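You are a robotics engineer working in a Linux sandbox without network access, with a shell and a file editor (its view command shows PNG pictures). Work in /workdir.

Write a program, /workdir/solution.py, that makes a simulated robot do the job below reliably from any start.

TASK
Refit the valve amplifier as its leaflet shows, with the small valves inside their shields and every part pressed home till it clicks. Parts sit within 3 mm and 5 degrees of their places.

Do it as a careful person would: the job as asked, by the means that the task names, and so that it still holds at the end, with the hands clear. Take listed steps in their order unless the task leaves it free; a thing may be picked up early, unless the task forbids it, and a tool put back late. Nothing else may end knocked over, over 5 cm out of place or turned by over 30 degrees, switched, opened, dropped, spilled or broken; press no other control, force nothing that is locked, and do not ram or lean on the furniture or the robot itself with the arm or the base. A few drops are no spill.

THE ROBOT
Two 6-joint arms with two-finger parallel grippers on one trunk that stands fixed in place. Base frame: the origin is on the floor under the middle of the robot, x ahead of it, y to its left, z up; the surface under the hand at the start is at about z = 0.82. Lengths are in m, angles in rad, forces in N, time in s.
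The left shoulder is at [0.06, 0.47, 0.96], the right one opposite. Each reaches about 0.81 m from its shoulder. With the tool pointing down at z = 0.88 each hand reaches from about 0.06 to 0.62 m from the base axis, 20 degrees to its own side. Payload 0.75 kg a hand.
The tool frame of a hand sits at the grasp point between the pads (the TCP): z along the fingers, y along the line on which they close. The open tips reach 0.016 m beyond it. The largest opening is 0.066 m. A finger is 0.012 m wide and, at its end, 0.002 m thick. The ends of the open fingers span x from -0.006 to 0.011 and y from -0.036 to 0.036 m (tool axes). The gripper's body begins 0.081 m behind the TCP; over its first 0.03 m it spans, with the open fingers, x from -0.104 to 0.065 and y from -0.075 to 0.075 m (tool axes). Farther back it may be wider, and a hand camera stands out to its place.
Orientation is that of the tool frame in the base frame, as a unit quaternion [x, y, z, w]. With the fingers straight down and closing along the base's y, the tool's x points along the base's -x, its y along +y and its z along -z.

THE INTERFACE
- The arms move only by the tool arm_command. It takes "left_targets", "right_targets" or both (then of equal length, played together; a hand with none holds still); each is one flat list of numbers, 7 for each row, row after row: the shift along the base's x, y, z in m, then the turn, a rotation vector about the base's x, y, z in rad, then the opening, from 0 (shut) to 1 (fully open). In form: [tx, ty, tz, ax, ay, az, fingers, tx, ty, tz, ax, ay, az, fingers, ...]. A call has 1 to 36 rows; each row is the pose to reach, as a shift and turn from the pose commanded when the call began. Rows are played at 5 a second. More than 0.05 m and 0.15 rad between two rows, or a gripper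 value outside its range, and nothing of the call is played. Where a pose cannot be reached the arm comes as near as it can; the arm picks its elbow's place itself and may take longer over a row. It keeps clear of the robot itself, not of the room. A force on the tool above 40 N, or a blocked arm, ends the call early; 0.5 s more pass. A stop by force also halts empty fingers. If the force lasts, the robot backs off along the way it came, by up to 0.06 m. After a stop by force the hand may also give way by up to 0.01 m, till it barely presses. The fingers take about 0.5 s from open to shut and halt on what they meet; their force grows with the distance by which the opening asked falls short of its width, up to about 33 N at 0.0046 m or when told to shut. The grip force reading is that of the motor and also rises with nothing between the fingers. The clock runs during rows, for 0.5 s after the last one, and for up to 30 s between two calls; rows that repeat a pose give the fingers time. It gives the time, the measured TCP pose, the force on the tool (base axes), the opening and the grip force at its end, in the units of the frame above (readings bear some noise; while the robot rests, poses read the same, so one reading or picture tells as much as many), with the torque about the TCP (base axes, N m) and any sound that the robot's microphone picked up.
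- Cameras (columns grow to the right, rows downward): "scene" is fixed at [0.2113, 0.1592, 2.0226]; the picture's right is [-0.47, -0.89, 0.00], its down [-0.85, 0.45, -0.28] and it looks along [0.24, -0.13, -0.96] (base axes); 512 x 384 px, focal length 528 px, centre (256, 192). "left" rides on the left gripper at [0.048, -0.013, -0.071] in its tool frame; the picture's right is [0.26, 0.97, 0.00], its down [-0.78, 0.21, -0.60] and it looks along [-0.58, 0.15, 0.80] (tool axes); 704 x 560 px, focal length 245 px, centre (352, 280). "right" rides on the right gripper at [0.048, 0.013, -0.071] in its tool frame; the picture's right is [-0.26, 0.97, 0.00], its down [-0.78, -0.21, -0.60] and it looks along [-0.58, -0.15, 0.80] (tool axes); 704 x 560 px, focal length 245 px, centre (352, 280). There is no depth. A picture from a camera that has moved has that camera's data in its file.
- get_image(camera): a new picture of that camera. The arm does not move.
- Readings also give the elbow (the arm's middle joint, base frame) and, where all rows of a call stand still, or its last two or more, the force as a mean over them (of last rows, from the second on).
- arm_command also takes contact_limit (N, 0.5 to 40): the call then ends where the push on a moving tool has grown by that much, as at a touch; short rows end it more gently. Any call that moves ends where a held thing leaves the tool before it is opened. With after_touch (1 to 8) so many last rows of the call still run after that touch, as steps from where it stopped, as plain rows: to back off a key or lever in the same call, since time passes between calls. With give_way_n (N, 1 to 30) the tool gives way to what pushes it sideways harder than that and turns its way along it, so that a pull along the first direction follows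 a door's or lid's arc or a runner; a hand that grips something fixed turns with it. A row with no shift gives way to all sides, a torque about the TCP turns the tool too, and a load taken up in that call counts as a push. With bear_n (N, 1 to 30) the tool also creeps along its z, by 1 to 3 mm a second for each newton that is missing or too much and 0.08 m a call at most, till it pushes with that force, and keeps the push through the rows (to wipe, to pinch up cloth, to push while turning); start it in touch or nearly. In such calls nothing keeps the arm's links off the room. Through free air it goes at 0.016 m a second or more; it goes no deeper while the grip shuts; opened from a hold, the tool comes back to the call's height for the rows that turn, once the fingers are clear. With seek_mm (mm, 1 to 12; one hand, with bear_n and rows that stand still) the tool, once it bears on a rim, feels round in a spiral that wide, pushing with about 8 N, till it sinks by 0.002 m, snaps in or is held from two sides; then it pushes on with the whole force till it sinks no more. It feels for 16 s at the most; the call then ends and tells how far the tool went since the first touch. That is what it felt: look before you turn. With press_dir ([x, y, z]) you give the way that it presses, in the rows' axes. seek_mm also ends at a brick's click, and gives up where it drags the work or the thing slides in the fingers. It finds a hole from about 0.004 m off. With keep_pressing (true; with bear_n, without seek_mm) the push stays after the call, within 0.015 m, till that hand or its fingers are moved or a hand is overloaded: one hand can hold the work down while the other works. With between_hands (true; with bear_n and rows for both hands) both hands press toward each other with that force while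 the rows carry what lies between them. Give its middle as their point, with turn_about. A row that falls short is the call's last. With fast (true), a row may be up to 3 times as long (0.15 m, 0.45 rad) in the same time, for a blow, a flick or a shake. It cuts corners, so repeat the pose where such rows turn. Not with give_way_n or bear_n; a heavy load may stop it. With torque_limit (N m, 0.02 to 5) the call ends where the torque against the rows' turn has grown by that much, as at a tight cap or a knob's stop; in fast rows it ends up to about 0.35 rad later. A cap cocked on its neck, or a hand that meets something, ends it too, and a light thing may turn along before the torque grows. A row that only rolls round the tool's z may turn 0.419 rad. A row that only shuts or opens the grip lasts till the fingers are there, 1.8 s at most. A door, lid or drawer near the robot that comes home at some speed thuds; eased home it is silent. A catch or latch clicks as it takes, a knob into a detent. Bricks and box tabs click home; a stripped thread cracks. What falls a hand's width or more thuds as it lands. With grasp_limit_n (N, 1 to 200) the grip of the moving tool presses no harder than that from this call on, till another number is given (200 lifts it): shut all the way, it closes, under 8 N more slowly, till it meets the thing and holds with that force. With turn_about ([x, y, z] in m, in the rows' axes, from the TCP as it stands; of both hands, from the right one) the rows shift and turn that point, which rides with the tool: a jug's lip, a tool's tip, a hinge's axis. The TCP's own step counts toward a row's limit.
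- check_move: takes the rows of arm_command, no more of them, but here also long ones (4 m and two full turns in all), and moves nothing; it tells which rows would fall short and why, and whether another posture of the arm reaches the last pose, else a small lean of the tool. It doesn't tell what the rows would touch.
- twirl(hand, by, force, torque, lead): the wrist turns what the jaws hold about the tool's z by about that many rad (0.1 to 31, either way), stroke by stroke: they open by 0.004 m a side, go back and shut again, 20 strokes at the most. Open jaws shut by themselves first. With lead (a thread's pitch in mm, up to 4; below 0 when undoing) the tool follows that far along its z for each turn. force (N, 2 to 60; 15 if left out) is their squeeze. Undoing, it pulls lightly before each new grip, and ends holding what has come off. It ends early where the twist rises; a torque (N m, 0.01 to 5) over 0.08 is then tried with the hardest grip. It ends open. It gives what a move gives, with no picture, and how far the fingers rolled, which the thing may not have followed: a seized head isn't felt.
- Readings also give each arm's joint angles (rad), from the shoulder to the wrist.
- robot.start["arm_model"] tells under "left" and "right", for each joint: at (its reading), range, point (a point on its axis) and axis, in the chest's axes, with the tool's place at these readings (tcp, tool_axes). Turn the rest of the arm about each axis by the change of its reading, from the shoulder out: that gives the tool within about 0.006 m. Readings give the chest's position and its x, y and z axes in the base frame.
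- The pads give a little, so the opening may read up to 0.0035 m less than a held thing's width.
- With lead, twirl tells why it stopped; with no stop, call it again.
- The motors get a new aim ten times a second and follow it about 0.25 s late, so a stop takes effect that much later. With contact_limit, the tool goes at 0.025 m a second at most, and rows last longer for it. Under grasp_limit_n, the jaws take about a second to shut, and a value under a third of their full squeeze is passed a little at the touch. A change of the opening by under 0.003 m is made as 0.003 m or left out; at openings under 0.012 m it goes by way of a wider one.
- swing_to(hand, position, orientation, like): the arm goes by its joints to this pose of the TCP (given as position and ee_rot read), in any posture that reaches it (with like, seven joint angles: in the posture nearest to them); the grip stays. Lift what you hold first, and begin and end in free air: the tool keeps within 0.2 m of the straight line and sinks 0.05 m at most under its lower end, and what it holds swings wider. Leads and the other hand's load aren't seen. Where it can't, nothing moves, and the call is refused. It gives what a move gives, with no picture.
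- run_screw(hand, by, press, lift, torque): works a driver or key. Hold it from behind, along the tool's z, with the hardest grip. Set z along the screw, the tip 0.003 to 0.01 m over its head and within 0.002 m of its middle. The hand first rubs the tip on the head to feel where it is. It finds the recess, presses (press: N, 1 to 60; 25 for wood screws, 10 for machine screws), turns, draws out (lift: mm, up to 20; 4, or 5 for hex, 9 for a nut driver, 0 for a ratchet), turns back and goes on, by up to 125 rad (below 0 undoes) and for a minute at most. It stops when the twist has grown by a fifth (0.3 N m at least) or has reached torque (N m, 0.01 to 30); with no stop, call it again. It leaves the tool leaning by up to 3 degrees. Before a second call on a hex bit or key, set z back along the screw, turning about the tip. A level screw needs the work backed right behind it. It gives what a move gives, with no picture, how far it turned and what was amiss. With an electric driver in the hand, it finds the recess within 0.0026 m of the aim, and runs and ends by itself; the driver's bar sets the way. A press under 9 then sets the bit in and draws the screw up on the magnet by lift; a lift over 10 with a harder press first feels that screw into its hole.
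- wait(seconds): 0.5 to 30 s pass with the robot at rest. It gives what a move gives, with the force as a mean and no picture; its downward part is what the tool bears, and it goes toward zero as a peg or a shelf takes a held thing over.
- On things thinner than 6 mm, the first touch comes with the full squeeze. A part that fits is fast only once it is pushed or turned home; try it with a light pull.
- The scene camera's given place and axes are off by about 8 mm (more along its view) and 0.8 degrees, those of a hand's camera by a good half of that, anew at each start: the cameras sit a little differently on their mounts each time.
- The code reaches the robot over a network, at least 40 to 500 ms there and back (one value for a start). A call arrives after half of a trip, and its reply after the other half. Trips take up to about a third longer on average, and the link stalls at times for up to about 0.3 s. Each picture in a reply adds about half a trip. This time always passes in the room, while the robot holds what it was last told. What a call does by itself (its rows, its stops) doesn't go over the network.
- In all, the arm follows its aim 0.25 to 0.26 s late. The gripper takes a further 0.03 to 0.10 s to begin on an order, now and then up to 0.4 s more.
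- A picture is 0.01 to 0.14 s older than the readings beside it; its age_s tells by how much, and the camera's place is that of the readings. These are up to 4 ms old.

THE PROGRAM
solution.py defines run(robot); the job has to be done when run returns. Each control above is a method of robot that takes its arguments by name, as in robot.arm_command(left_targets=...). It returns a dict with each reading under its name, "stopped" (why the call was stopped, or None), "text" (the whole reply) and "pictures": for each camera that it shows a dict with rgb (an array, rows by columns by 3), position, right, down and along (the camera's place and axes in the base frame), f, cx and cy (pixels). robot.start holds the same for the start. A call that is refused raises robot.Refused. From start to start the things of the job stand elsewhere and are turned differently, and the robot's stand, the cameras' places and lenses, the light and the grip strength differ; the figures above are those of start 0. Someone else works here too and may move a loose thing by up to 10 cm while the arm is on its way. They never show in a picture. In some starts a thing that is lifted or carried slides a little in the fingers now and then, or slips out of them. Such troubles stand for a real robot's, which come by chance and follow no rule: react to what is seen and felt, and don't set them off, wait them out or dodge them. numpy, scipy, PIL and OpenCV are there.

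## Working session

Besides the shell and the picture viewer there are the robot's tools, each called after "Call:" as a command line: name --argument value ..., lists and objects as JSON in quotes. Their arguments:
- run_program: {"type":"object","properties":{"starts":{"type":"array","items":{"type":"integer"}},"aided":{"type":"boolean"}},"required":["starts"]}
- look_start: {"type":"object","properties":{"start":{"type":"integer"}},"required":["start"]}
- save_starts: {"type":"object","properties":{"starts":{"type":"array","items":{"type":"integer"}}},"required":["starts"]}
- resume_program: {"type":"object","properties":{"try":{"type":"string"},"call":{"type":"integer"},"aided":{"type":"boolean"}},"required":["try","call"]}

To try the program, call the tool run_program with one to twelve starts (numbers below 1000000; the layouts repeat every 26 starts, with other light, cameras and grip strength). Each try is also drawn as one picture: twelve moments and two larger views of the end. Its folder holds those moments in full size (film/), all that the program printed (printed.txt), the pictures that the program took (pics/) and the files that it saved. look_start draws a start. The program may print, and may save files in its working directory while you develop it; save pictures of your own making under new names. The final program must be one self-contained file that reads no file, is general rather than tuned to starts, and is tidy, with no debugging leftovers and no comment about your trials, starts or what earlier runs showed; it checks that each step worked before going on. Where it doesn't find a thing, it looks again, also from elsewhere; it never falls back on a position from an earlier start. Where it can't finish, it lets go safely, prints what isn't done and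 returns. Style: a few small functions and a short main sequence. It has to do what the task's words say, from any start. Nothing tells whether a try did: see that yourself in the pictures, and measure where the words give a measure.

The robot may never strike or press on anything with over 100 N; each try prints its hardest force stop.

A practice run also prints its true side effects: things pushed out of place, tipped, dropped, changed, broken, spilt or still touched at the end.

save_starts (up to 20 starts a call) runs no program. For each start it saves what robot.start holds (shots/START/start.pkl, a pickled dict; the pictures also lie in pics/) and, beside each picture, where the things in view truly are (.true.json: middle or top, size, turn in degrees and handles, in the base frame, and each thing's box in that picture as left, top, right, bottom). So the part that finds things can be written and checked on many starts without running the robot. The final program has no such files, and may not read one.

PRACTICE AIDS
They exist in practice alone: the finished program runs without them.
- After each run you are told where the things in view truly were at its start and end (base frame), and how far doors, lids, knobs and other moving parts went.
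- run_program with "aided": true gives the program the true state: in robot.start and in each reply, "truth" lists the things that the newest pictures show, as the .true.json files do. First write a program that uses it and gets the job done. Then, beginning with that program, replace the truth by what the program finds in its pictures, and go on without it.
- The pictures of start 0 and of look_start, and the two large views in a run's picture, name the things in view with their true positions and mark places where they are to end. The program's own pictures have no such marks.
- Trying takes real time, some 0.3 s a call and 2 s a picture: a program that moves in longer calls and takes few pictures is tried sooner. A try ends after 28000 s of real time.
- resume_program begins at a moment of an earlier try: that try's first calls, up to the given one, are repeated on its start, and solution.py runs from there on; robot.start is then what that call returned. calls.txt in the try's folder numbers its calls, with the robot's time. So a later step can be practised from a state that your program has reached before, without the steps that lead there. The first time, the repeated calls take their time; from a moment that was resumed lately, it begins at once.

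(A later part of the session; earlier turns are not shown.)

```bash
cd /workdir; cat src/i_act.py; cat dev.py
```

```text
# ---------------------------------------------------------------- looking over the bench

# Blocks that cover anything that may stand beside the chassis, for when the parts' places are not known.
UNKNOWN = [(-330, 140, 140, 480, 112), (-330, 140, -480, -140, 85), (-330, -80, -140, 140, 85)]
PLAIN, FAINT = 0.19, 0.11  # likeness of a part that is plainly there, and of one that may be


class Crew:
    """The two arms and what they know of the bench."""

    def __init__(self, robot):
        self.arms = [Arm(robot, "left"), Arm(robot, "right")]
        self.bench = Bench(find_chassis(robot, self.arms))

    def other(self, arm):
        return self.arms[arm is self.arms[0]]

    def relief(self, arm, **options):
        """What this arm has to keep clear of, the other arm included."""
        return self.bench.relief(skins=[arm_skin(self.other(arm))], **options)

    def park(self, arm, **options):
        if abs(arm.joints - arm.rest).max() > 0.1:
            travel(arm, self.relief(arm, **options), arm.rest)

    def views_of(self, arm, points, count, distances, taken=(), unseen=(), extra=()):
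        """Pictures of some points from an arm; unseen parts do not count as hiding them."""
        relief, sight = self.relief(arm, extra=extra), self.bench.relief(without=unseen)
        views = tour(arm, relief, choose_views(arm, relief, sight, points, count, distances, taken))
        for view in views:
            view.study(self.bench)
        return views


def survey(crew, points, count, taken=()):
    """Pictures of these points, each arm taking those on its side."""
    views = []
    for arm in crew.arms:
        own = points[(points[:, 1] - crew.bench.room[1] / 2) * arm.side < 0.03]
        if len(own):
            crew.park(crew.other(arm), extra=UNKNOWN)
            views += crew.views_of(arm, own, count, (0.16, 0.28), taken, crew.bench.parts, UNKNOWN)
    return views


def bench_points(bench, xs, ys):
    """Points just over the table, the boards and the deck, from a grid in mm round the chassis."""
    points = on_chassis(bench.room, MM * np.array(combinations(xs, ys, [0])).T)
    points[:, 2] = np.maximum(bench.relief(without=bench.parts).height(points) + 0.005, BOARD)
    return points[points[:, 2] < DECK + 0.01]


def take_stock(crew):
    """Finds the boards and all loose parts anew; looks wider and closer while any is missing."""
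    bench = crew.bench
    beside = np.r_[np.arange(-455, -150, 50), np.arange(155, 460, 50)]
    views = survey(crew, bench_points(bench, np.arange(-170, 131, 50), beside), 8)
    bench.parts, bench.boards = [], {}
    for arm in crew.arms:
        bench.boards[arm.name] = find_board(views, bench, BOARD_HOLES[arm.name], bench.room[:2] + [-0.03, -0.3 * arm.side])
    for view in views:
        view.study(bench)
    places = bench.room[:2] + np.array(combinations(np.arange(-0.38, 0.14, 0.005), np.arange(-0.62, 0.62, 0.005))).T
    for least, highest in ((PLAIN, BOARD), (0.16, DECK), (0.14, DECK), (FAINT, DECK)):
        missing = [kind for step, (kind, _) in enumerate(LEAFLET) if step not in bench.done]
        for part in bench.parts:
            missing.remove(part.kind)
        guesses = find_parts(views, bench, missing, places[bench.relief().height(places) < highest + MM], least)
        if not guesses or least == FAINT:
            return
        everywhere = bench_points(bench, np.arange(-350, 131, 40), np.arange(-560, 561, 40))
        views += survey(crew, everywhere, 4, views)
        views += survey(crew, np.array([guess.middle for guess, _ in guesses.values()]), 2, views)


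def look_again(crew, arm, part, radius):
    """Sights a part from close by, within a radius of where it should be. Gives it and the views."""
    bench, views = crew.bench, []
    crew.park(crew.other(arm))
    for radius, count in ((radius, 3), (0.12, 4)):
        ring = max(radius - 0.01, part.kind.radius) * level(np.arange(6)) + 0.005 * UP
        points = np.vstack([part.foot, part.foot + part.kind.length * part.axis, part.middle + ring])
        views += crew.views_of(arm, points, count, (0.11 + radius / 2, 0.21 + radius / 2), views, [part])
        others = [other for other in bench.all_parts() if other is not part]
        clear = [view.without(others) for view in views]
        found, score = search(clear, part.kind, bench.relief(without=[part]), places_round(part.middle, radius), [part.pose])
        if score > PLAIN - 0.04:
            bench.parts[bench.parts.index(part)] = found
            return found, clear
    bench.parts.remove(part)
    raise Trouble("the " + part.kind.name + " is not where it was")


# ---------------------------------------------------------------- picking up and pushing

def holds_it(arm):
    return -6 * MM < arm.width - width_across(arm.held) < 2.5 * MM


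def check_hold(arm):
    if not holds_it(arm):
        name, arm.held = arm.held.kind.name, None
        raise Trouble("the " + name + " is not in the " + arm.name + " hand")


def last_look(crew, arm, part, views):
    """The part's pose as the hand sees it just before it takes it."""
    view = look(arm)
    view.study(crew.bench)
    view = view.without([other for other in crew.bench.all_parts() if other is not part])
    spreads = [0.002, 0.002, 0] + [0.06 * (abs(part.axis[2]) < 0.5)] * 2 + [0]
    pose, _ = fit([view] * 3 + views, part.kind, part.pose[None], spreads)
    colour, edge, area, length = evidence(view, part.kind, pose[None, :3], unit(pose[None, 3:]))[:, 0]
    if length > 60 and colour < 0 and edge < 0.04 * length:
        raise Trouble("the " + part.kind.name + " has moved")
    return part_at(part.kind, pose)


def pick(crew, arm, part, held, views):
    bench = crew.bench
    crew.park(crew.other(arm))
    holds = Holds(arm, bench.relief(without=[part]), [held], part, lift_from(part))
    arm.grip(holds.opening[0])
    travel(arm, crew.relief(arm), holds.q[0], short=0.03)
    seen = last_look(crew, arm, part, views)
    q = pose_near(arm, held, seen, holds.q[0])
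    if not np.isfinite(q[0]) or norm(seen.middle - part.middle) > 0.005:
        raise Trouble("the " + part.kind.name + " is off its place")
    follow(arm, arm.between(arm.joints, q), 0.006)
    arm.settle(q, 0.8 * MM)
    arm.grip(0)
    arm.held = seen.within(*arm.pose)
    arm.held = part_at(part.kind, np.r_[arm.held.middle * [1, 0, 1], held.axis])
    if not holds_it(arm):
        arm.held = None
        arm.grip(holds.opening[0])
        raise Trouble("the fingers missed the " + part.kind.name)
    bench.parts.remove(part)
    follow(arm, straight(arm, q, lift_from(part) * UP), 0.008)
    check_hold(arm)


def push(crew, arm, part, q, shift):
    """Shoves a part into the open with the shut fingers. Gives it where it should now be."""
    crew.park(crew.other(arm))
    arm.grip(0)
    travel(arm, crew.relief(arm), q)
    arm.settle(q, MM)
    moved = Part(part.kind, part.foot + shift - 3 * MM * unit(shift), part.axis)
    crew.bench.parts[crew.bench.parts.index(part)] = moved
    way = straight(arm, q, shift)
    follow(arm, way[np.isfinite(way[:, 0])], 0.004)
    crew.park(arm)
    arm.grip(MAX_OPENING)
    return moved


# ---------------------------------------------------------------- setting down and pressing home

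def two_views(crew, arm, target):
    """The hand's own picture of what it holds, and one from the other hand."""
    place, axes = arm.pose
    held, views = arm.held.carried(place, axes), [look(arm)]
    views[0].study(crew.bench)
    points = np.vstack([held.foot, held.middle, target.foot + min(target.kind.travel + 0.006, 0.02) * UP])
    hand = [placed(points, place, axes) for points in fingers(arm.width + MM)]
    hand += [placed(MM * box_skin(*box) * [1, arm.side, 1], place, axes) for box in HAND_BOXES]
    return views + [view.without([], hand) for view in crew.views_of(crew.other(arm), points, 1, (0.15, 0.3), views)]


def sight_chassis(crew, views, held):
    views = [view.without(crew.bench.parts + [held]) for view in views]
    pose, score = track_chassis(views, crew.bench, 0)
    if score < 0.07:
        pose, score = track_chassis(views, crew.bench, 0.12)
    if score < 0.07:
        raise Trouble("the chassis is not to be seen")
    crew.bench.chassis = pose


def sight_held(crew, arm, views):
    views = [view.without(crew.bench.all_parts()) for view in views]
    arm.held, score = fit_held(views, arm.held, *arm.pose)
    if arm.held.kind in (SHIELD, SMALL):
        flipped, flipped_score = fit_held(views, part_at(arm.held.kind, arm.held.pose * [1, 1, 1, -1, -1, -1]), *arm.pose)
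        if flipped_score > score + 0.04:
            arm.held = flipped


def hover(crew, arm, target_of, on_chassis_too):
    """Holds the part over its target, and sights both until they agree. Gives the joint angles for the target."""
    for _ in range(4):
        target = target_of()
        holds = Holds(arm, crew.bench.relief(), [arm.held], target, lift_from(target))
        if not np.isfinite(holds.cost[0]):
            raise Trouble("the " + target.kind.name + " cannot be put there as it is held")
        crew.park(crew.other(arm))
        travel(arm, crew.relief(arm), straight(arm, holds.q[0], lift_from(target) * UP)[-1])
        views = two_views(crew, arm, target)
        arm.grip(0)
        check_hold(arm)
        if on_chassis_too:
            sight_chassis(crew, views, arm.held.carried(*arm.pose))
        sight_held(crew, arm, views)
        q = pose_near(arm, arm.held, target_of(), holds.q[0])
        if arm.held.carried(*arm.pose).axis @ target.axis > 0.99 and norm(arm.forward(q)[0] - arm.forward(holds.q[0])[0]) < 0.008:
            return q, holds.opening[0]
    raise Trouble("the " + target.kind.name + " does not stay put in the hand")


def go_to(arm, q, shift, step=0.006, tolerance=None):
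    """Goes straight to the pose of q, shifted."""
    place, axes = arm.forward(q)
    goal = arm.inverse(place + shift, axes)
    if not np.isfinite(goal[0]):
        raise Trouble("the " + arm.name + " hand cannot reach")
    follow(arm, arm.between(arm.joints, goal), step)
    if tolerance:
        arm.settle(goal, tolerance, arm.held.foot if arm.held else np.zeros(3))
    return goal


def let_go(crew, arm, opening):
    arm.held = None
    arm.grip(opening)
    crew.park(arm)


def set_down(crew, arm, target):
    q, opening = hover(crew, arm, lambda: target, False)
    go_to(arm, q, 0.004 * UP, tolerance=MM)
    go_to(arm, q, -0.0015 * UP, 0.003)
    crew.bench.parts.append(target)
    let_go(crew, arm, opening)
    crew.park(crew.other(arm))
    return target


def bear_down(arm, q, point, forces):
    """Presses a point of the tool straight down from the pose of q, harder and harder until something clicks."""
    place, axes = arm.forward(q)
    for force in forces:
        sunk = (place + axes @ point - placed(point[None], *arm.pose)[0])[2]
        q = arm.inverse(place - max(sunk, 0) * UP, axes)
        if "snap" in arm.heard or not np.isfinite(q[0]):
            break
        aim = q + arm.sag(q) + arm.strain(q, place + axes @ point, -force * UP) + FRICTION * [0, 1, 0, 0, 0, 0]
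        if not arm.play(arm.paced(np.array([arm.aim, aim]), 0.006)):
            arm.sync()
            break
    return (place + axes @ point - placed(point[None], *arm.pose)[0])[2]


def ease_off(arm):
    aim = arm.joints + arm.sag(arm.joints)
    arm.play(arm.paced(np.array([arm.aim, aim]), 0.02) + [aim])


def try_entry(arm, q, aside):
    """Lowers the held part at an offset from its seat and presses. Tells whether it went in."""
    kind = arm.held.kind
    rim = min(kind.travel, 0.011)
    for height in np.linspace(kind.travel + 0.003, rim + 0.002, 1 if kind.travel == rim else 4):
        above = go_to(arm, q, aside + height * UP, tolerance=0.5 * MM if height > kind.travel else None)
        if (arm.pose[0] - arm.forward(above)[0])[2] > 0.005:
            return False
    above = go_to(arm, q, aside + rim * UP, 0.004)
    entered = bear_down(arm, above, arm.held.foot, (3, 6, 10, 14, 18)) > 2 * MM
    if entered:
        bear_down(arm, above, arm.held.foot, (22, 26, 30))
    ease_off(arm)
    return entered or "snap" in arm.heard


def press_on_top(crew, step):
    """Presses a part that stands in its socket home with the fingertips."""
    seat, relief = crew.bench.seat(step), crew.bench.relief()
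    tip = Part(seat.kind, seat.foot + (seat.kind.length + 0.014) * UP, UP)
    helds = [Part(seat.kind, PAD_MIDDLE + 0.016 * UP, rot_y(angle) @ -UP) for angle in np.arange(-0.9, 0.91, 0.15)]
    places, axes = (values.reshape(-1, *values.shape[2:]) for values in tool_poses(helds, tip, SPINS))
    rated = [hand_cost(arm, relief, places, axes, [(np.full(len(places), 0.005), 0)], -0.016 * UP) for arm in crew.arms]
    side, choice = np.unravel_index(np.argmin([cost + 3 * axes[:, 2, 2] for _, _, cost in rated]), (2, len(places)))
    arm, q = crew.arms[side], rated[side][0][choice]
    crew.park(crew.other(arm))
    arm.grip(0.005)
    travel(arm, crew.relief(arm), q)
    arm.settle(q, MM)
    arm.heard = ""
    bear_down(arm, go_to(arm, q, -0.006 * UP), PAD_MIDDLE + 0.016 * UP, (3, 6, 10, 14, 18, 22, 26, 30, 33))
    ease_off(arm)
    go_to(arm, q, 0.005 * UP)
    crew.park(arm)
    return "snap" in arm.heard


def seat_part(crew, arm, step):
    """Puts the held part into its place and presses it home."""
    bench, kind = crew.bench, arm.held.kind
    for asides in ([np.zeros(3)], [np.zeros(3), *(2 * MM * level(np.arange(5) * 1.257))]):
        q, opening = hover(crew, arm, lambda: bench.seat(step), True)
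        arm.heard = ""
        for aside in asides:
            if try_entry(arm, q, aside):
                clicked = "snap" in arm.heard
                bench.done.append(step)
                let_go(crew, arm, opening)
                crew.park(crew.other(arm))
                if not (clicked or press_on_top(crew, step)):
                    print("No click was heard from the", kind.name)
                return
            go_to(arm, q, aside + (kind.travel + 0.004) * UP)
            check_hold(arm)
    raise Trouble("the " + kind.name + " does not go in")


# ---------------------------------------------------------------- the job

def fit_part(crew, step):
    """Brings a part to the place of this step: pushed free and set down on the way as often as it takes."""
    bench, arms, kind = crew.bench, crew.arms, LEAFLET[step][0]
    if not any(part.kind is kind for part in bench.parts):
        take_stock(crew)
    parts = [part for part in bench.parts if part.kind is kind]
    if not parts:
        raise Trouble("no " + kind.name + " was found")
    part, radius = min(parts, key=lambda part: grip_cost(arms, bench.relief(without=[part]), part)), 0.02
    for _ in range(6):
        part, views = look_again(crew, arms[int(part.middle[1] < 0)], part, radius)
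        awkward = grip_cost(arms, bench.relief(without=[part]), part)
        cost, arm, q, shift = plan_push(arms, bench, part) if awkward > 4 else (np.inf, None, None, None)
        if cost + 1 < awkward:
            part, radius = push(crew, arm, part, q, shift), 0.06
            continue
        goal = bench.seat(step)
        cost, arm, held, target = plan_move(arms, bench, part, goal)
        if not np.isfinite(cost):
            raise Trouble("the " + kind.name + " cannot be gripped where it is")
        pick(crew, arm, part, held, views)
        if target is goal:
            return seat_part(crew, arm, step)
        part, radius = set_down(crew, arm, target), 0.02
    raise Trouble("the " + kind.name + " does not come nearer its place")


def empty_hands(crew):
    """Sets down whatever is held, on the free table, and parks both arms."""
    for arm in sorted(crew.arms, key=lambda arm: arm.held is not None):
        if arm.held and holds_it(arm):
            relief = crew.bench.relief()
            set_down(crew, arm, min(stopovers(crew.bench, relief, arm.held.kind),
                                    key=lambda pose: Holds(arm, relief, [arm.held], pose, 0.012).cost[0]))
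        arm.held = None
        crew.park(arm)
        arm.grip(MAX_OPENING)


def run(robot):
    crew = Crew(robot)
    for step, (kind, _) in enumerate(LEAFLET):
        for attempt in range(5):
            try:
                if attempt:
                    empty_hands(crew)
                if step not in crew.bench.done:
                    fit_part(crew, step)
                break
            except (Trouble, robot.Refused) as trouble:
                print("Step", step + 1, "-", trouble)
        else:
            break
    empty_hands(crew)
    for step, (kind, _) in enumerate(LEAFLET):
        if step not in crew.bench.done:
            print("Not done: step", step + 1, "-", kind.name)
"""development wrapper: logs what the steps found, beside the truth where aided"""
from harness import *
import core,resource,traceback
from core import MM,UP,norm,unit
def run(robot,main=None):
    R=Logged(robot);st=which_start();S=Fake();S.crew=None;S.depth=0;log=open('steps.txt','w');t0=time.time()
    def say(*a): print(f"[{R.n} p{R.np} t{R.state['clock'] if R.state else 0:.0f} c{time.process_time():.0f}]"+' '*S.depth,*a,file=log,flush=True)
    def rel(p): return np.round((p-[*S.crew.bench.room[:2],.82])*1000,1)
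    def true(kind,mid):
        T=[t for t in (R.truth or []) if t['name']==kind.name and 'centre' in t]
        if not T: return ''
        e=min(((mid-to_mine(t['centre'],S.crew.bench.room,cy(st)),t['tilt']) for t in T),key=lambda x:norm(x[0]));return f' err {np.round(e[0]*1000,1)} truetilt {e[1]}'
    def P(p): return f"{p.kind.name} {rel(p.middle)} tilt {np.degrees(np.arccos(np.clip(p.axis[2],-1,1))):.0f} head {np.degrees(core.heading(p.axis)):.0f}"
    def H(h): return f"held foot {np.round(h.foot*1000,1)} ang {np.degrees(np.arctan2(h.axis[0],-h.axis[2])):.1f}"
    def save(tag):
        c=S.crew;b=c.bench;D=lambda p:p and (p.kind.name,p.foot,p.axis)
        R.note('state',tag=tag,arms={a.name:(a.offsets,a.mount,a.aim,a.slack,a.opening,D(a.held)) for a in c.arms},room=b.room,chassis=b.chassis,boards=b.boards,parts=[D(p) for p in b.parts],done=list(b.done))
    def wrap(name,before=None,after=None,nest=0):
        f=getattr(core,name)
        def g(*a,**k):
            if before: before(*a,**k)
            S.depth+=nest
            try: r=f(*a,**k)
            except core.Trouble as e:
                if nest and not getattr(e,'said',0): e.said=1;say('TROUBLE',name,e)
                raise
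            finally: S.depth-=nest
            if after: after(r,*a,**k)
            return r
        setattr(core,name,g)
    init=core.Crew.__init__
    def crew(s,robot):
        init(s,robot);S.crew=s;R.note('cal',c=s.bench.room,cal={a.name:(a.offsets,a.mount) for a in s.arms});say('chassis',s.bench.room)
    core.Crew.__init__=crew;S.init=lambda c:setattr(S,'crew',c)
    wrap('calibrate',after=lambda r,*a:say('calibrate',r))
    wrap('fit_part',lambda c,s:(save('step'),say('STEP',s+1,core.LEAFLET[s][0].name)),nest=1)
    wrap('empty_hands',lambda c:(save('empty'),say('empty_hands')),nest=1)
    wrap('take_stock',lambda c:say('take_stock'),lambda r,c:(save('stock'),say('boards',{k:np.r_[rel(np.r_[v[:2],.82])[:2],np.degrees(v[2]).round()] for k,v in c.bench.boards.items()}),[say('  ',P(p)) for p in c.bench.parts]),1)
    wrap('find_parts',after=lambda r,*a:r and say('missing',[(P(g),round(s,2)) for g,s in r.values()]))
    wrap('search',after=lambda r,*a:setattr(S,'score',r[1]))
    wrap('look_again',after=lambda r,*a:(save('look'),say('look',P(r[0]),f'{S.score:.2f}',len(r[1]),true(r[0].kind,r[0].middle))))
    wrap('last_look',after=lambda r,c,a,p,v:say('last look',np.round((r.middle-p.middle)*1000,1),true(r.kind,r.middle)))
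    wrap('plan_push',after=lambda r,*a:say('plan_push',round(r[0],1),r[1] and (r[1].name,r[3]*1000)))
    wrap('plan_move',after=lambda r,*a:say('plan',round(r[0],1),r[1].name,H(r[2]),'to',P(r[3])))
    wrap('pick',after=lambda r,c,a,*k:say('picked',f'w {a.width*1000:.1f}',H(a.held)))
    wrap('track_chassis',after=lambda r,v,b,s:say('chassis',np.round((r[0]-b.room)*[1000,1000,57],1),f'{r[1]:.2f}',len(v),'views'))
    def fh(r,v,h,pl,ax):
        m=r[0].carried(pl,ax);say('fit_held foot',np.round(ax@(r[0].foot-h.foot)*1000,1),f'turn {np.degrees(np.arccos(min(1,r[0].axis@h.axis))):.1f} s {r[1]:.2f} tilt {np.degrees(np.arccos(np.clip(m.axis[2],-1,1))):.1f}',true(h.kind,m.middle),'nominal'+true(h.kind,h.carried(pl,ax).middle)[4:-11])
    wrap('fit_held',after=fh)
    wrap('bear_down',after=lambda r,a,q,p,f:say('bear',f[-1],f'sunk {r*1000:.1f}',a.reply[a.name+'_force'],a.heard))
    wrap('try_entry',after=lambda r,a,q,s:r or say('no entry',s*1000))
    wrap('set_down',after=lambda r,*a:say('set down'))
    wrap('press_on_top',after=lambda r,*a:say('press_on_top',r))
    play=core.Arm.play
    def p2(a,*x,**k):
        r=play(a,*x,**k);h=[l for l in a.reply['text'].splitlines() if l.startswith('heard') and l!='heard: snap']
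        if h or not r: say('!!',a.name,h,a.reply['stopped'])
        return r
    core.Arm.play=p2
    try: (main(R,S) if main else core.run(R))
    except Exception: traceback.print_exc();say(traceback.format_exc())
    print(f"calls {R.n} pics {R.np} cpu {time.process_time():.0f} real {time.time()-t0:.0f} MB {resource.getrusage(0).ru_maxrss//1024}")
```

```bash
cd /workdir; cat src/d_world.py src/e_view.py
```

```text
# ---------------------------------------------------------------- the things on the bench

class Kind:
    """A kind of part. Its outline is turned about its axis: height, radius and the material from there on (mm)."""

    def __init__(self, name, outline, holds=(), depth=0, seat=0, travel=0, rack=0, anode=None):
        self.name = name
        self.pieces = [(MM * np.array(a[:2]), MM * np.array(b[:2]), a[2]) for a, b in zip(outline, outline[1:])]
        self.length, self.radius = MM * np.max([point[:2] for point in outline], 0)
        self.flat_top = outline[-1][0] == outline[-2][0]
        if anode:
            self.pieces.append((MM * np.array(anode[0]), MM * np.array(anode[1]), "anode"))
        self.holds, self.depth = MM * np.array(holds), MM * depth  # heights to grip at, and how near the fingertips
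        self.seat, self.travel = DECK + MM * seat, MM * travel  # where its foot ends, and from how far above it enters
        self.rack = MM * rack  # how deep it stands in its board

    @functools.cache
    def skin(self, spacing):
        """Points all over its surface."""
        rings = np.vstack([np.linspace(a, b, int(norm(b - a) / spacing) + 2) for a, b, material in self.pieces
                           if material != "anode"])
        return np.vstack([r * level(np.linspace(0, 2 * np.pi, int(6.3 * r / spacing) + 1)) + h * UP for h, r in rings])


RED = Kind("red-based valve",
           [(0, 0, "chrome"), (0, 9, "chrome"), (9, 9, "red"), (9, 16, "red"), (29, 16, "glass"), (29.1, 14.5, "glass"),
            (58, 19, "glass"), (82, 14, "getter"), (93, 11, "getter"), (99, 0)],
           anode=[(35, 7), (78, 7)], holds=[58], depth=7, seat=4, travel=9, rack=9)
CAPACITOR = Kind("blue capacitor",
                 [(0, 0, "chrome"), (0, 9, "chrome"), (9, 9, "blue"), (9, 15.2, "blue"), (64, 15.2, "blue"),
                  (65, 12, "lid"), (65, 0)], holds=[40, 54], depth=8, seat=4, travel=9, rack=9)
BLACK = Kind("black-based valve",
             [(0, 0, "chrome"), (0, 9, "chrome"), (9, 9, "black"), (9, 15.8, "black"), (30, 15.8, "glass"),
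              (30.1, 14.2, "glass"), (73, 14.2, "getter"), (82, 10, "getter"), (86, 0)],
             anode=[(36, 7.5), (68, 7.5)], holds=[48, 64], depth=8, seat=4, travel=9, rack=9)
SMALL = Kind("small valve",
             [(0, 0, "chrome"), (0, 6, "chrome"), (6, 6, "glass"), (6, 10.2, "glass"), (43.5, 10.2, "getter"),
              (50.5, 7, "getter"), (54, 0)], anode=[(14, 5), (37, 5)], holds=[17, 27, 38], depth=11, seat=6, travel=6, rack=7)
SHIELD = Kind("valve shield",
              [(0, 0, "hollow"), (0, 13.9, "steel"), (61, 13.9, "steel"), (64.5, 10.5, "steel"), (64.5, 4.7, "hollow"),
               (64.5, 0)], holds=[16, 33, 48], depth=8, seat=2, travel=58)
JEWEL = Kind("red pilot jewel",
             [(0, 0, "chrome"), (0, 3, "chrome"), (7, 3, "chrome"), (7, 9.5, "chrome"), (20.5, 9.2, "ruby"),
              (25.5, 8.6, "ruby"), (30, 4.5, "ruby"), (31, 0)], holds=[15], depth=12, seat=6, travel=6, rack=7)
CREAM = Kind("cream knob",
             [(0, 0, "black"), (0, 3.3, "cream"), (0, 15.5, "cream"), (15.5, 14.7, "cream"), (18, 12.5, "cream"),
              (18, 9, "brass"), (18, 0)], holds=[9, 11], depth=12, seat=5, travel=11)
BROWN = Kind("brown knob",
             [(0, 0, "black"), (0, 3.3, "brown"), (0, 12, "brown"), (15.5, 11.2, "brown"), (18, 9.5, "brown"),
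              (18, 7, "brass"), (18, 0)], holds=[9, 11], depth=12, seat=5, travel=11)
SOCKET = Kind("socket", [(0, 15.5, "cream"), (11.5, 15.5, "lid"), (11.5, 10.3, "black"), (11.5, 0)])
SMALL_SOCKET = Kind("small socket", [(0, 10.6, "cream"), (11.5, 10.6, "lid"), (11.5, 7, "black"), (11.5, 0)])
SPINDLE = Kind("spindle", [(0, 6, "brass"), (3.5, 6, "brass"), (3.5, 3, "chrome"), (16, 3, "chrome"), (16, 0)])

SPINDLES = MM * np.array([[-58.8, 48.5], [-58.8, -21.0], [-58.8, -90.8]])
# The leaflet's steps, in its order: what goes where on the chassis.
LEAFLET = [(RED, RINGS[0, :2]), (CAPACITOR, RINGS[1, :2]), (BLACK, RINGS[2, :2]), (BLACK, RINGS[3, :2]),
           (SMALL, RINGS[4, :2]), (SMALL, RINGS[5, :2]), (SHIELD, RINGS[4, :2]), (SHIELD, RINGS[5, :2]),
           (JEWEL, RINGS[6, :2]), (CREAM, SPINDLES[0]), (BROWN, SPINDLES[1]), (BROWN, SPINDLES[2])]

# Blocks as x from and to, y from and to, and height over the bench (mm, in the chassis's frame).
CHASSIS_BLOCKS = [(-80, 80, -140, 140, 40), (38, 80, 66, 134, 88), (38, 80, -136, -86, 88)]
FURNITURE = [(-87, 230, 445, 685, 47), (66, 350, 183, 387, 31), (140, 350, 183, 387, 310),  # scale and scanner
             (100, 320, -485, -295, 70), (200, 320, -615, -235, 200)]  # sealer
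LEAFLET_BLOCK, LEAFLET_SLOPE = (126, 340, -222, 172, 1), 1.6
BOARD_BLOCK = (-55, 55, -102.5, 102.5, 18)
BOARD_HOLES = {"left": MM * np.array(combinations([-29, 29], [-72, 0, 72], [0])).T, "right": MM * np.array([[27, -76, 0]])}


class Part:
    """A part at a pose: the middle of its foot, and the direction from there to its top."""

    def __init__(self, kind, foot, axis):
        self.kind, self.foot, self.axis = kind, np.asarray(foot, float), np.asarray(axis, float)

    def carried(self, place, axes):
        """From a tool's frame into the base frame."""
        return Part(self.kind, place + axes @ self.foot, axes @ self.axis)

    def within(self, place, axes):
        return self.carried(-place @ axes, axes.T)

    @property
    def middle(self):
        return self.foot + self.axis * self.kind.length / 2

    @property
    def pose(self):
        return np.r_[self.middle, self.axis]

    def skin(self, spacing):
        return self.foot + self.kind.skin(spacing) @ frame_along(self.axis).T


class Relief:
    """The height of everything on the bench, for telling how clear of it points are."""

    CORNER, SHAPE, UNIT = np.array([0.0, -0.85]), (920, 1700), 0.1 * MM
    MARGINS = MM * np.array([0, 1, 2, 4, 7, 12, 20])

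    def __init__(self, blocks, skins):
        top = np.zeros(self.SHAPE, np.int16)
        for pose, (x0, x1, y0, y1, height) in sorted(blocks, key=lambda block: block[1][4]):
            corners = on_chassis(pose, MM * np.array([[x0, y0, 0], [x1, y0, 0], [x1, y1, 0], [x0, y1, 0]]))
            cv2.fillConvexPoly(top, np.array(self.cell(corners)[::-1], np.int32).T.copy(), MM * height / self.UNIT)
        for points in skins:
            np.maximum.at(top, self.cell(points), np.int16((points[:, 2] - TABLE) / self.UNIT))
        self.tops = [top]
        for growth in np.rint(np.diff(self.MARGINS) / MM).astype(int):
            disc = np.hypot(*np.mgrid[-growth:growth + 1, -growth:growth + 1]) < growth + 0.4
            self.tops.append(cv2.dilate(self.tops[-1], disc.astype(np.uint8)))

    def cell(self, points):
        return tuple(np.clip(np.rint((points[..., k] - self.CORNER[k]) / MM).astype(int), 0, self.SHAPE[k] - 1)
                     for k in range(2))

    def height(self, points, grown=0):
        return TABLE + self.UNIT * self.tops[grown][self.cell(points)]

    def clearance(self, points):
        """About the distance to the nearest thing, up to the largest margin; below zero inside a thing."""
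        room = np.full(points.shape[:-1], self.MARGINS[-1])
        near = points[..., 2] - self.height(points, -1) < room
        cells, z = self.cell(points[near]), points[near][:, 2] - TABLE
        room[near] = np.max([np.minimum(margin, z - self.UNIT * top[cells])
                             for margin, top in zip(self.MARGINS, self.tops)], 0)
        return room

    def in_sight(self, eyes, points):
        """Whether the straight way between them is free."""
        shares = np.array([0.03, 0.06, 0.1, 0.15, 0.2, 0.26, 0.33, 0.42, 0.55])[:, None]
        line = points[..., None, :] + shares * (eyes - points)[..., None, :]
        return np.all(line[..., 2] > self.height(line) - MM, -1)


class Bench:
    """What is known of the room: the poses of the furniture, the chassis and the boards, and the parts."""

    def __init__(self, chassis):
        self.room, self.chassis, self.boards, self.parts, self.done = chassis, chassis, {}, [], []

    def seat(self, step):
        """The part of a step of the leaflet, at its place."""
        kind, place = LEAFLET[step]
        return Part(kind, on_chassis(self.chassis, [*place, kind.seat]), UP)

    def all_parts(self):
        return self.parts + [self.seat(step) for step in self.done]

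    def landmarks(self):
        """What shows at each place on the chassis: the part put there last, else the socket or spindle."""
        kinds = {tuple(ring[:2]): SOCKET if ring[2] > 0.012 else SMALL_SOCKET for ring in RINGS}
        kinds.update({tuple(place): SPINDLE for place in SPINDLES})
        kinds.update({tuple(LEAFLET[step][1]): LEAFLET[step][0] for step in sorted(self.done)})
        return [(kind, np.r_[place, kind.seat + kind.length / 2]) for place, kind in kinds.items()]

    def fixtures(self):
        """The furniture and the chassis, each block with its pose."""
        return ([(self.room, block) for block in FURNITURE + [LEAFLET_BLOCK]]
                + [(self.chassis, block) for block in CHASSIS_BLOCKS])

    def leaflet_steps(self):
        """The leaning leaflet as blocks. It stands behind any part that touches it."""
        foot, end, right, left, _ = LEAFLET_BLOCK
        for part in self.parts:
            x, y, z = (part.skin(3 * MM) - [*self.room[:2], TABLE]).T / MM
            foot = np.max((x - z / LEAFLET_SLOPE)[(y > right) & (y < left)], initial=foot)
        return [(x, end, right, left, LEAFLET_SLOPE * (x + 1 - foot)) for x in np.arange(foot, end - 50, 2)]

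    def relief(self, without=(), extra=(), skins=()):
        blocks = self.fixtures() + [(self.room, block) for block in [*self.leaflet_steps(), *extra]]
        blocks += [(pose, BOARD_BLOCK) for pose in self.boards.values()]
        things = self.all_parts() + [Part(kind, on_chassis(self.chassis, [*middle[:2], DECK]), UP)
                                     for kind, middle in self.landmarks() if kind in (SOCKET, SMALL_SOCKET, SPINDLE)]
        return Relief(blocks, [thing.skin(0.7 * MM) for thing in things if thing not in without] + list(skins))


# ---------------------------------------------------------------- the hand's shape, and ways that keep it clear

# Cuts through a finger: z, x from and to, and thickness (mm, in the tool's frame).
FINGER_CUTS = np.array([(-75, -23, 26, 32), (-50, -28, 33, 32), (-24, -18, 22, 20), (0, -8, 13, 8), (16, -4, 9, 2.5)])
# The rail and its plate, the camera (as on the right hand), the motor's housing, the body and the wrist.
HAND_BOXES = [((-25, -76, -101), (25, 76, -75)), ((-33, -76, -102), (33, 76, -97)), ((38, 1, -125), (66, 24, -71)),
              ((-112, -23, -143), (-40, 23, -97)), ((-40, -28, -210), (30, 28, -100))]


def box_skin(low, high):
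    grid = np.array(combinations(*[np.linspace(a, b, int((b - a) / 11) + 2) for a, b in zip(low, high)])).T
    return grid[np.any((grid == low) | (grid == high), 1)]


def finger_skin():
    points = []
    for z in (16, 12, 6, 0, -8, -16, -24, -32, -41, -50, -62, -75):
        x0, x1, thickness = [np.interp(z, FINGER_CUTS[:, 0], column) for column in FINGER_CUTS.T[1:]]
        points.append(box_skin((x0, 0, z - 1), (x1, thickness, z))[1::2])
    return MM * np.vstack(points)


FINGER = finger_skin()
BODY = MM * np.vstack([box_skin(*box) for box in HAND_BOXES])


def fingers(opening):
    return [(FINGER + [0, opening / 2, 0]) * [1, side, 1] for side in (1, -1)]


def hand_skin(arm, opening):
    return np.vstack(fingers(opening) + [BODY * [1, arm.side, 1]])


def placed(points, places, axes):
    """Points of the tool's frame at each of several poses."""
    return places[..., None, :] + points @ np.swapaxes(axes, -1, -2)


def room_along(arm, relief, skin, way):
    return np.concatenate([relief.clearance(placed(skin, *arm.forward(way[first:first + 200]))).min(1)
                           for first in range(0, len(way), 200)])


def straight(arm, q, shift):
    """The way that shifts the tool from q without turning it."""
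    place, axes = arm.forward(q)
    return arm.inverse(np.linspace(place, place + shift, int(norm(shift) / 0.006) + 2), axes)


def smooth(way):
    return bool(np.all(abs(np.diff(way, axis=0)) < 0.25))


def exits(arm, q):
    """Straight ways up and back from a pose."""
    place, axes = arm.forward(q)
    backs = [-np.sign(axes[2, 0] + 1e-9) * np.cross(UP, axes[:, 1]), unit((arm.shoulder - place) * [1, 1, 0])]
    shifts = [up * UP + back * way for way in backs for up, back in
              ((0.01, 0.05), (0.03, 0.03), (0.03, 0.1), (0.06, 0.06), (0.1, 0.04), (0.1, 0.1), (0.15, 0.15))]
    shifts += [up * UP for up in (0.03, 0.06, 0.1, 0.14)] + [-0.06 * axes[:, 2], -0.12 * axes[:, 2]]
    return [q[None]] + [way for way in (straight(arm, q, shift) for shift in shifts) if smooth(way)]


def find_way(arm, relief, skin, start, goal):
    """A way between two poses that gains room toward its middle, with the room along it; None if there is none."""
    def rated(way, end_room, run):
        room = room_along(arm, relief, skin, way)
        return room, np.min(room - np.minimum(0.018, end_room - MM + 0.1 * run))

    ends = []
    for q in (start, goal):
        end_room = room_along(arm, relief, skin, q[None])[0]
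        runs = [(way, np.r_[0, np.cumsum(arm.lengths(way))] if len(way) > 1 else np.zeros(1)) for way in exits(arm, q)]
        ends.append([(way, run[-1], end_room, *rated(way, end_room, run)) for way, run in runs])
    best, best_cost = None, np.inf
    options = [(out[1] + into[1] + 0.4 * norm((out[0][-1] - into[0][-1])[:3]) + 0.3 * len(via)
                - 200 * min(out[4], into[4], 0), out, into, via)
               for out in ends[0] for into in ends[1] for via in ([], [arm.rest])]
    for cost, out, into, via in sorted(options, key=lambda option: option[0])[:150]:
        if cost >= best_cost:
            break
        stops = [out[0][-1], *via, into[0][-1]]
        middle = np.vstack([arm.between(a, b) for a, b in zip(stops, stops[1:])])
        run = np.r_[0, np.cumsum(arm.lengths(middle))]
        room, spare = rated(middle, 0, np.minimum(10 * out[2] + out[1] + run, 10 * into[2] + into[1] + run[-1] - run))
        room = np.r_[out[3], room, into[3][::-1]]
        cost -= 200 * min(spare, 0)
        if cost < best_cost and room.min() > min(2 * MM, out[2] - MM, into[2] - MM):
            best, best_cost = (np.vstack([out[0], middle, into[0][::-1]]), room), cost
    return best


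def follow(arm, way, step):
    if not arm.move(way, step):
        arm.sync()
        raise Trouble("the arm was stopped: " + str(arm.reply["stopped"]))


def travel(arm, relief, goal, short=0.0):
    """Takes the hand to a pose, or to some way short of it, the slower the less room there is."""
    skin = np.vstack([hand_skin(arm, max(arm.width, arm.opening))] + ([arm.held.skin(5 * MM)] if arm.held else []))
    found = find_way(arm, relief, skin, arm.joints, goal) if np.isfinite(goal[0]) else None
    if found is None:
        raise Trouble("there is no free way for the " + arm.name + " hand")
    way, room = found
    count = max(np.sum(np.cumsum(arm.lengths(way)[::-1]) >= short) + 1, 2)
    follow(arm, way[:count], np.interp(minimum_filter1d(room, 7), [0.004, 0.02], [0.008, 0.035])[:count])


def arm_skin(arm):
    """Points round a hand and its forearm as they stand, with some room to spare."""
    place, axes, joints, _ = arm.chain(arm.joints)
    spare = np.vstack([0.015 * level(np.arange(4) * np.pi / 2)])
    forearm = np.linspace(joints[2], joints[4], 20)[:, None] + 3 * spare
    return np.vstack([forearm, placed(hand_skin(arm, arm.width), place, axes)[:, None] + spare]).reshape(-1, 3)


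# ---------------------------------------------------------------- choosing and taking views

def hand_mask(eye, opening):
    """Zero where the fingers hide the room, and at the picture's edge."""
    mask = np.zeros(eye.rgb.shape[:2], np.uint8)
    mask[4:-4, 4:-4] = 1
    for points in fingers(opening):
        outline = cv2.convexHull(np.clip(eye.pixel(points), -9999, 9999).astype(np.int32))
        cv2.fillConvexPoly(mask, outline, 0)
        cv2.polylines(mask, [outline], True, 0, 14)
    return mask


def choose_views(arm, relief, sight, points, count, distances, taken=()):
    """Reachable poses whose pictures, together with those taken, show the points from near by and from many sides.
    The hand keeps clear of one relief; the other tells what hides the points."""
    rng, size = np.random.default_rng(len(taken)), 3000
    eye = arm.eye
    aims = points[rng.integers(len(points), size=size)]
    turns = tool_axes(heading(aims - arm.shoulder) + rng.uniform(-1.3, 1.3, size), rng.uniform(-0.2, 0.85, size))
    turns = turns @ rot_z(rng.uniform(-0.6, 0.6, size))
    gazes = unit(rng.uniform([-0.35, -0.5, 1], [0.05, 0.5, 1], (size, 3))) * rng.uniform(*distances, (size, 1))
    places = aims - dot(turns, (eye.place + gazes)[:, None])
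    q = arm.inverse(places, turns)
    q = q[np.isfinite(q[:, 0])][:400]
    q = q[room_along(arm, relief, hand_skin(arm, MAX_OPENING), q) > 0.018] if len(q) else q
    if not len(q):
        return []
    places, turns = arm.forward(q)
    eyes = placed(eye.place[None], places, turns)
    pixels = eye.pixel((points - places[:, None]) @ turns)
    columns, rows = np.moveaxis(np.clip(pixels, 0, 2 * eye.middle).astype(int), -1, 0)
    clear = cv2.erode(hand_mask(eye, arm.opening), np.ones((25, 25), np.uint8))
    seen = (clear[rows, columns] > 0) & sight.in_sight(eyes, points)

    def knowledge(rays, seen):
        spread = np.eye(3) - unit(rays)[..., None] * unit(rays)[..., None, :]
        return spread * (seen * np.minimum(0.16 / norm(rays), 1) ** 2 * unit(rays)[..., 2].clip(0))[..., None, None]

    gains, chosen = knowledge(eyes - points, seen), []
    known = 0.03 * np.eye(3) + sum(knowledge(view.place - points, view.shows(points)) for view in taken)
    for _ in range(min(count, len(q))):
        chosen.append(np.argmax(np.log(np.linalg.det(known + gains)).sum(1)))
        known, gains[chosen[-1]] = known + gains[chosen[-1]], 0
    return list(q[chosen])


def tour(arm, relief, poses):
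    """Pictures from these poses, taking the nearest next."""
    views = []
    while poses:
        goal = poses.pop(int(np.argmin([arm.lengths(np.array([arm.joints, q]))[0] for q in poses])))
        travel(arm, relief, goal)
        views.append(look(arm))
    return views
```

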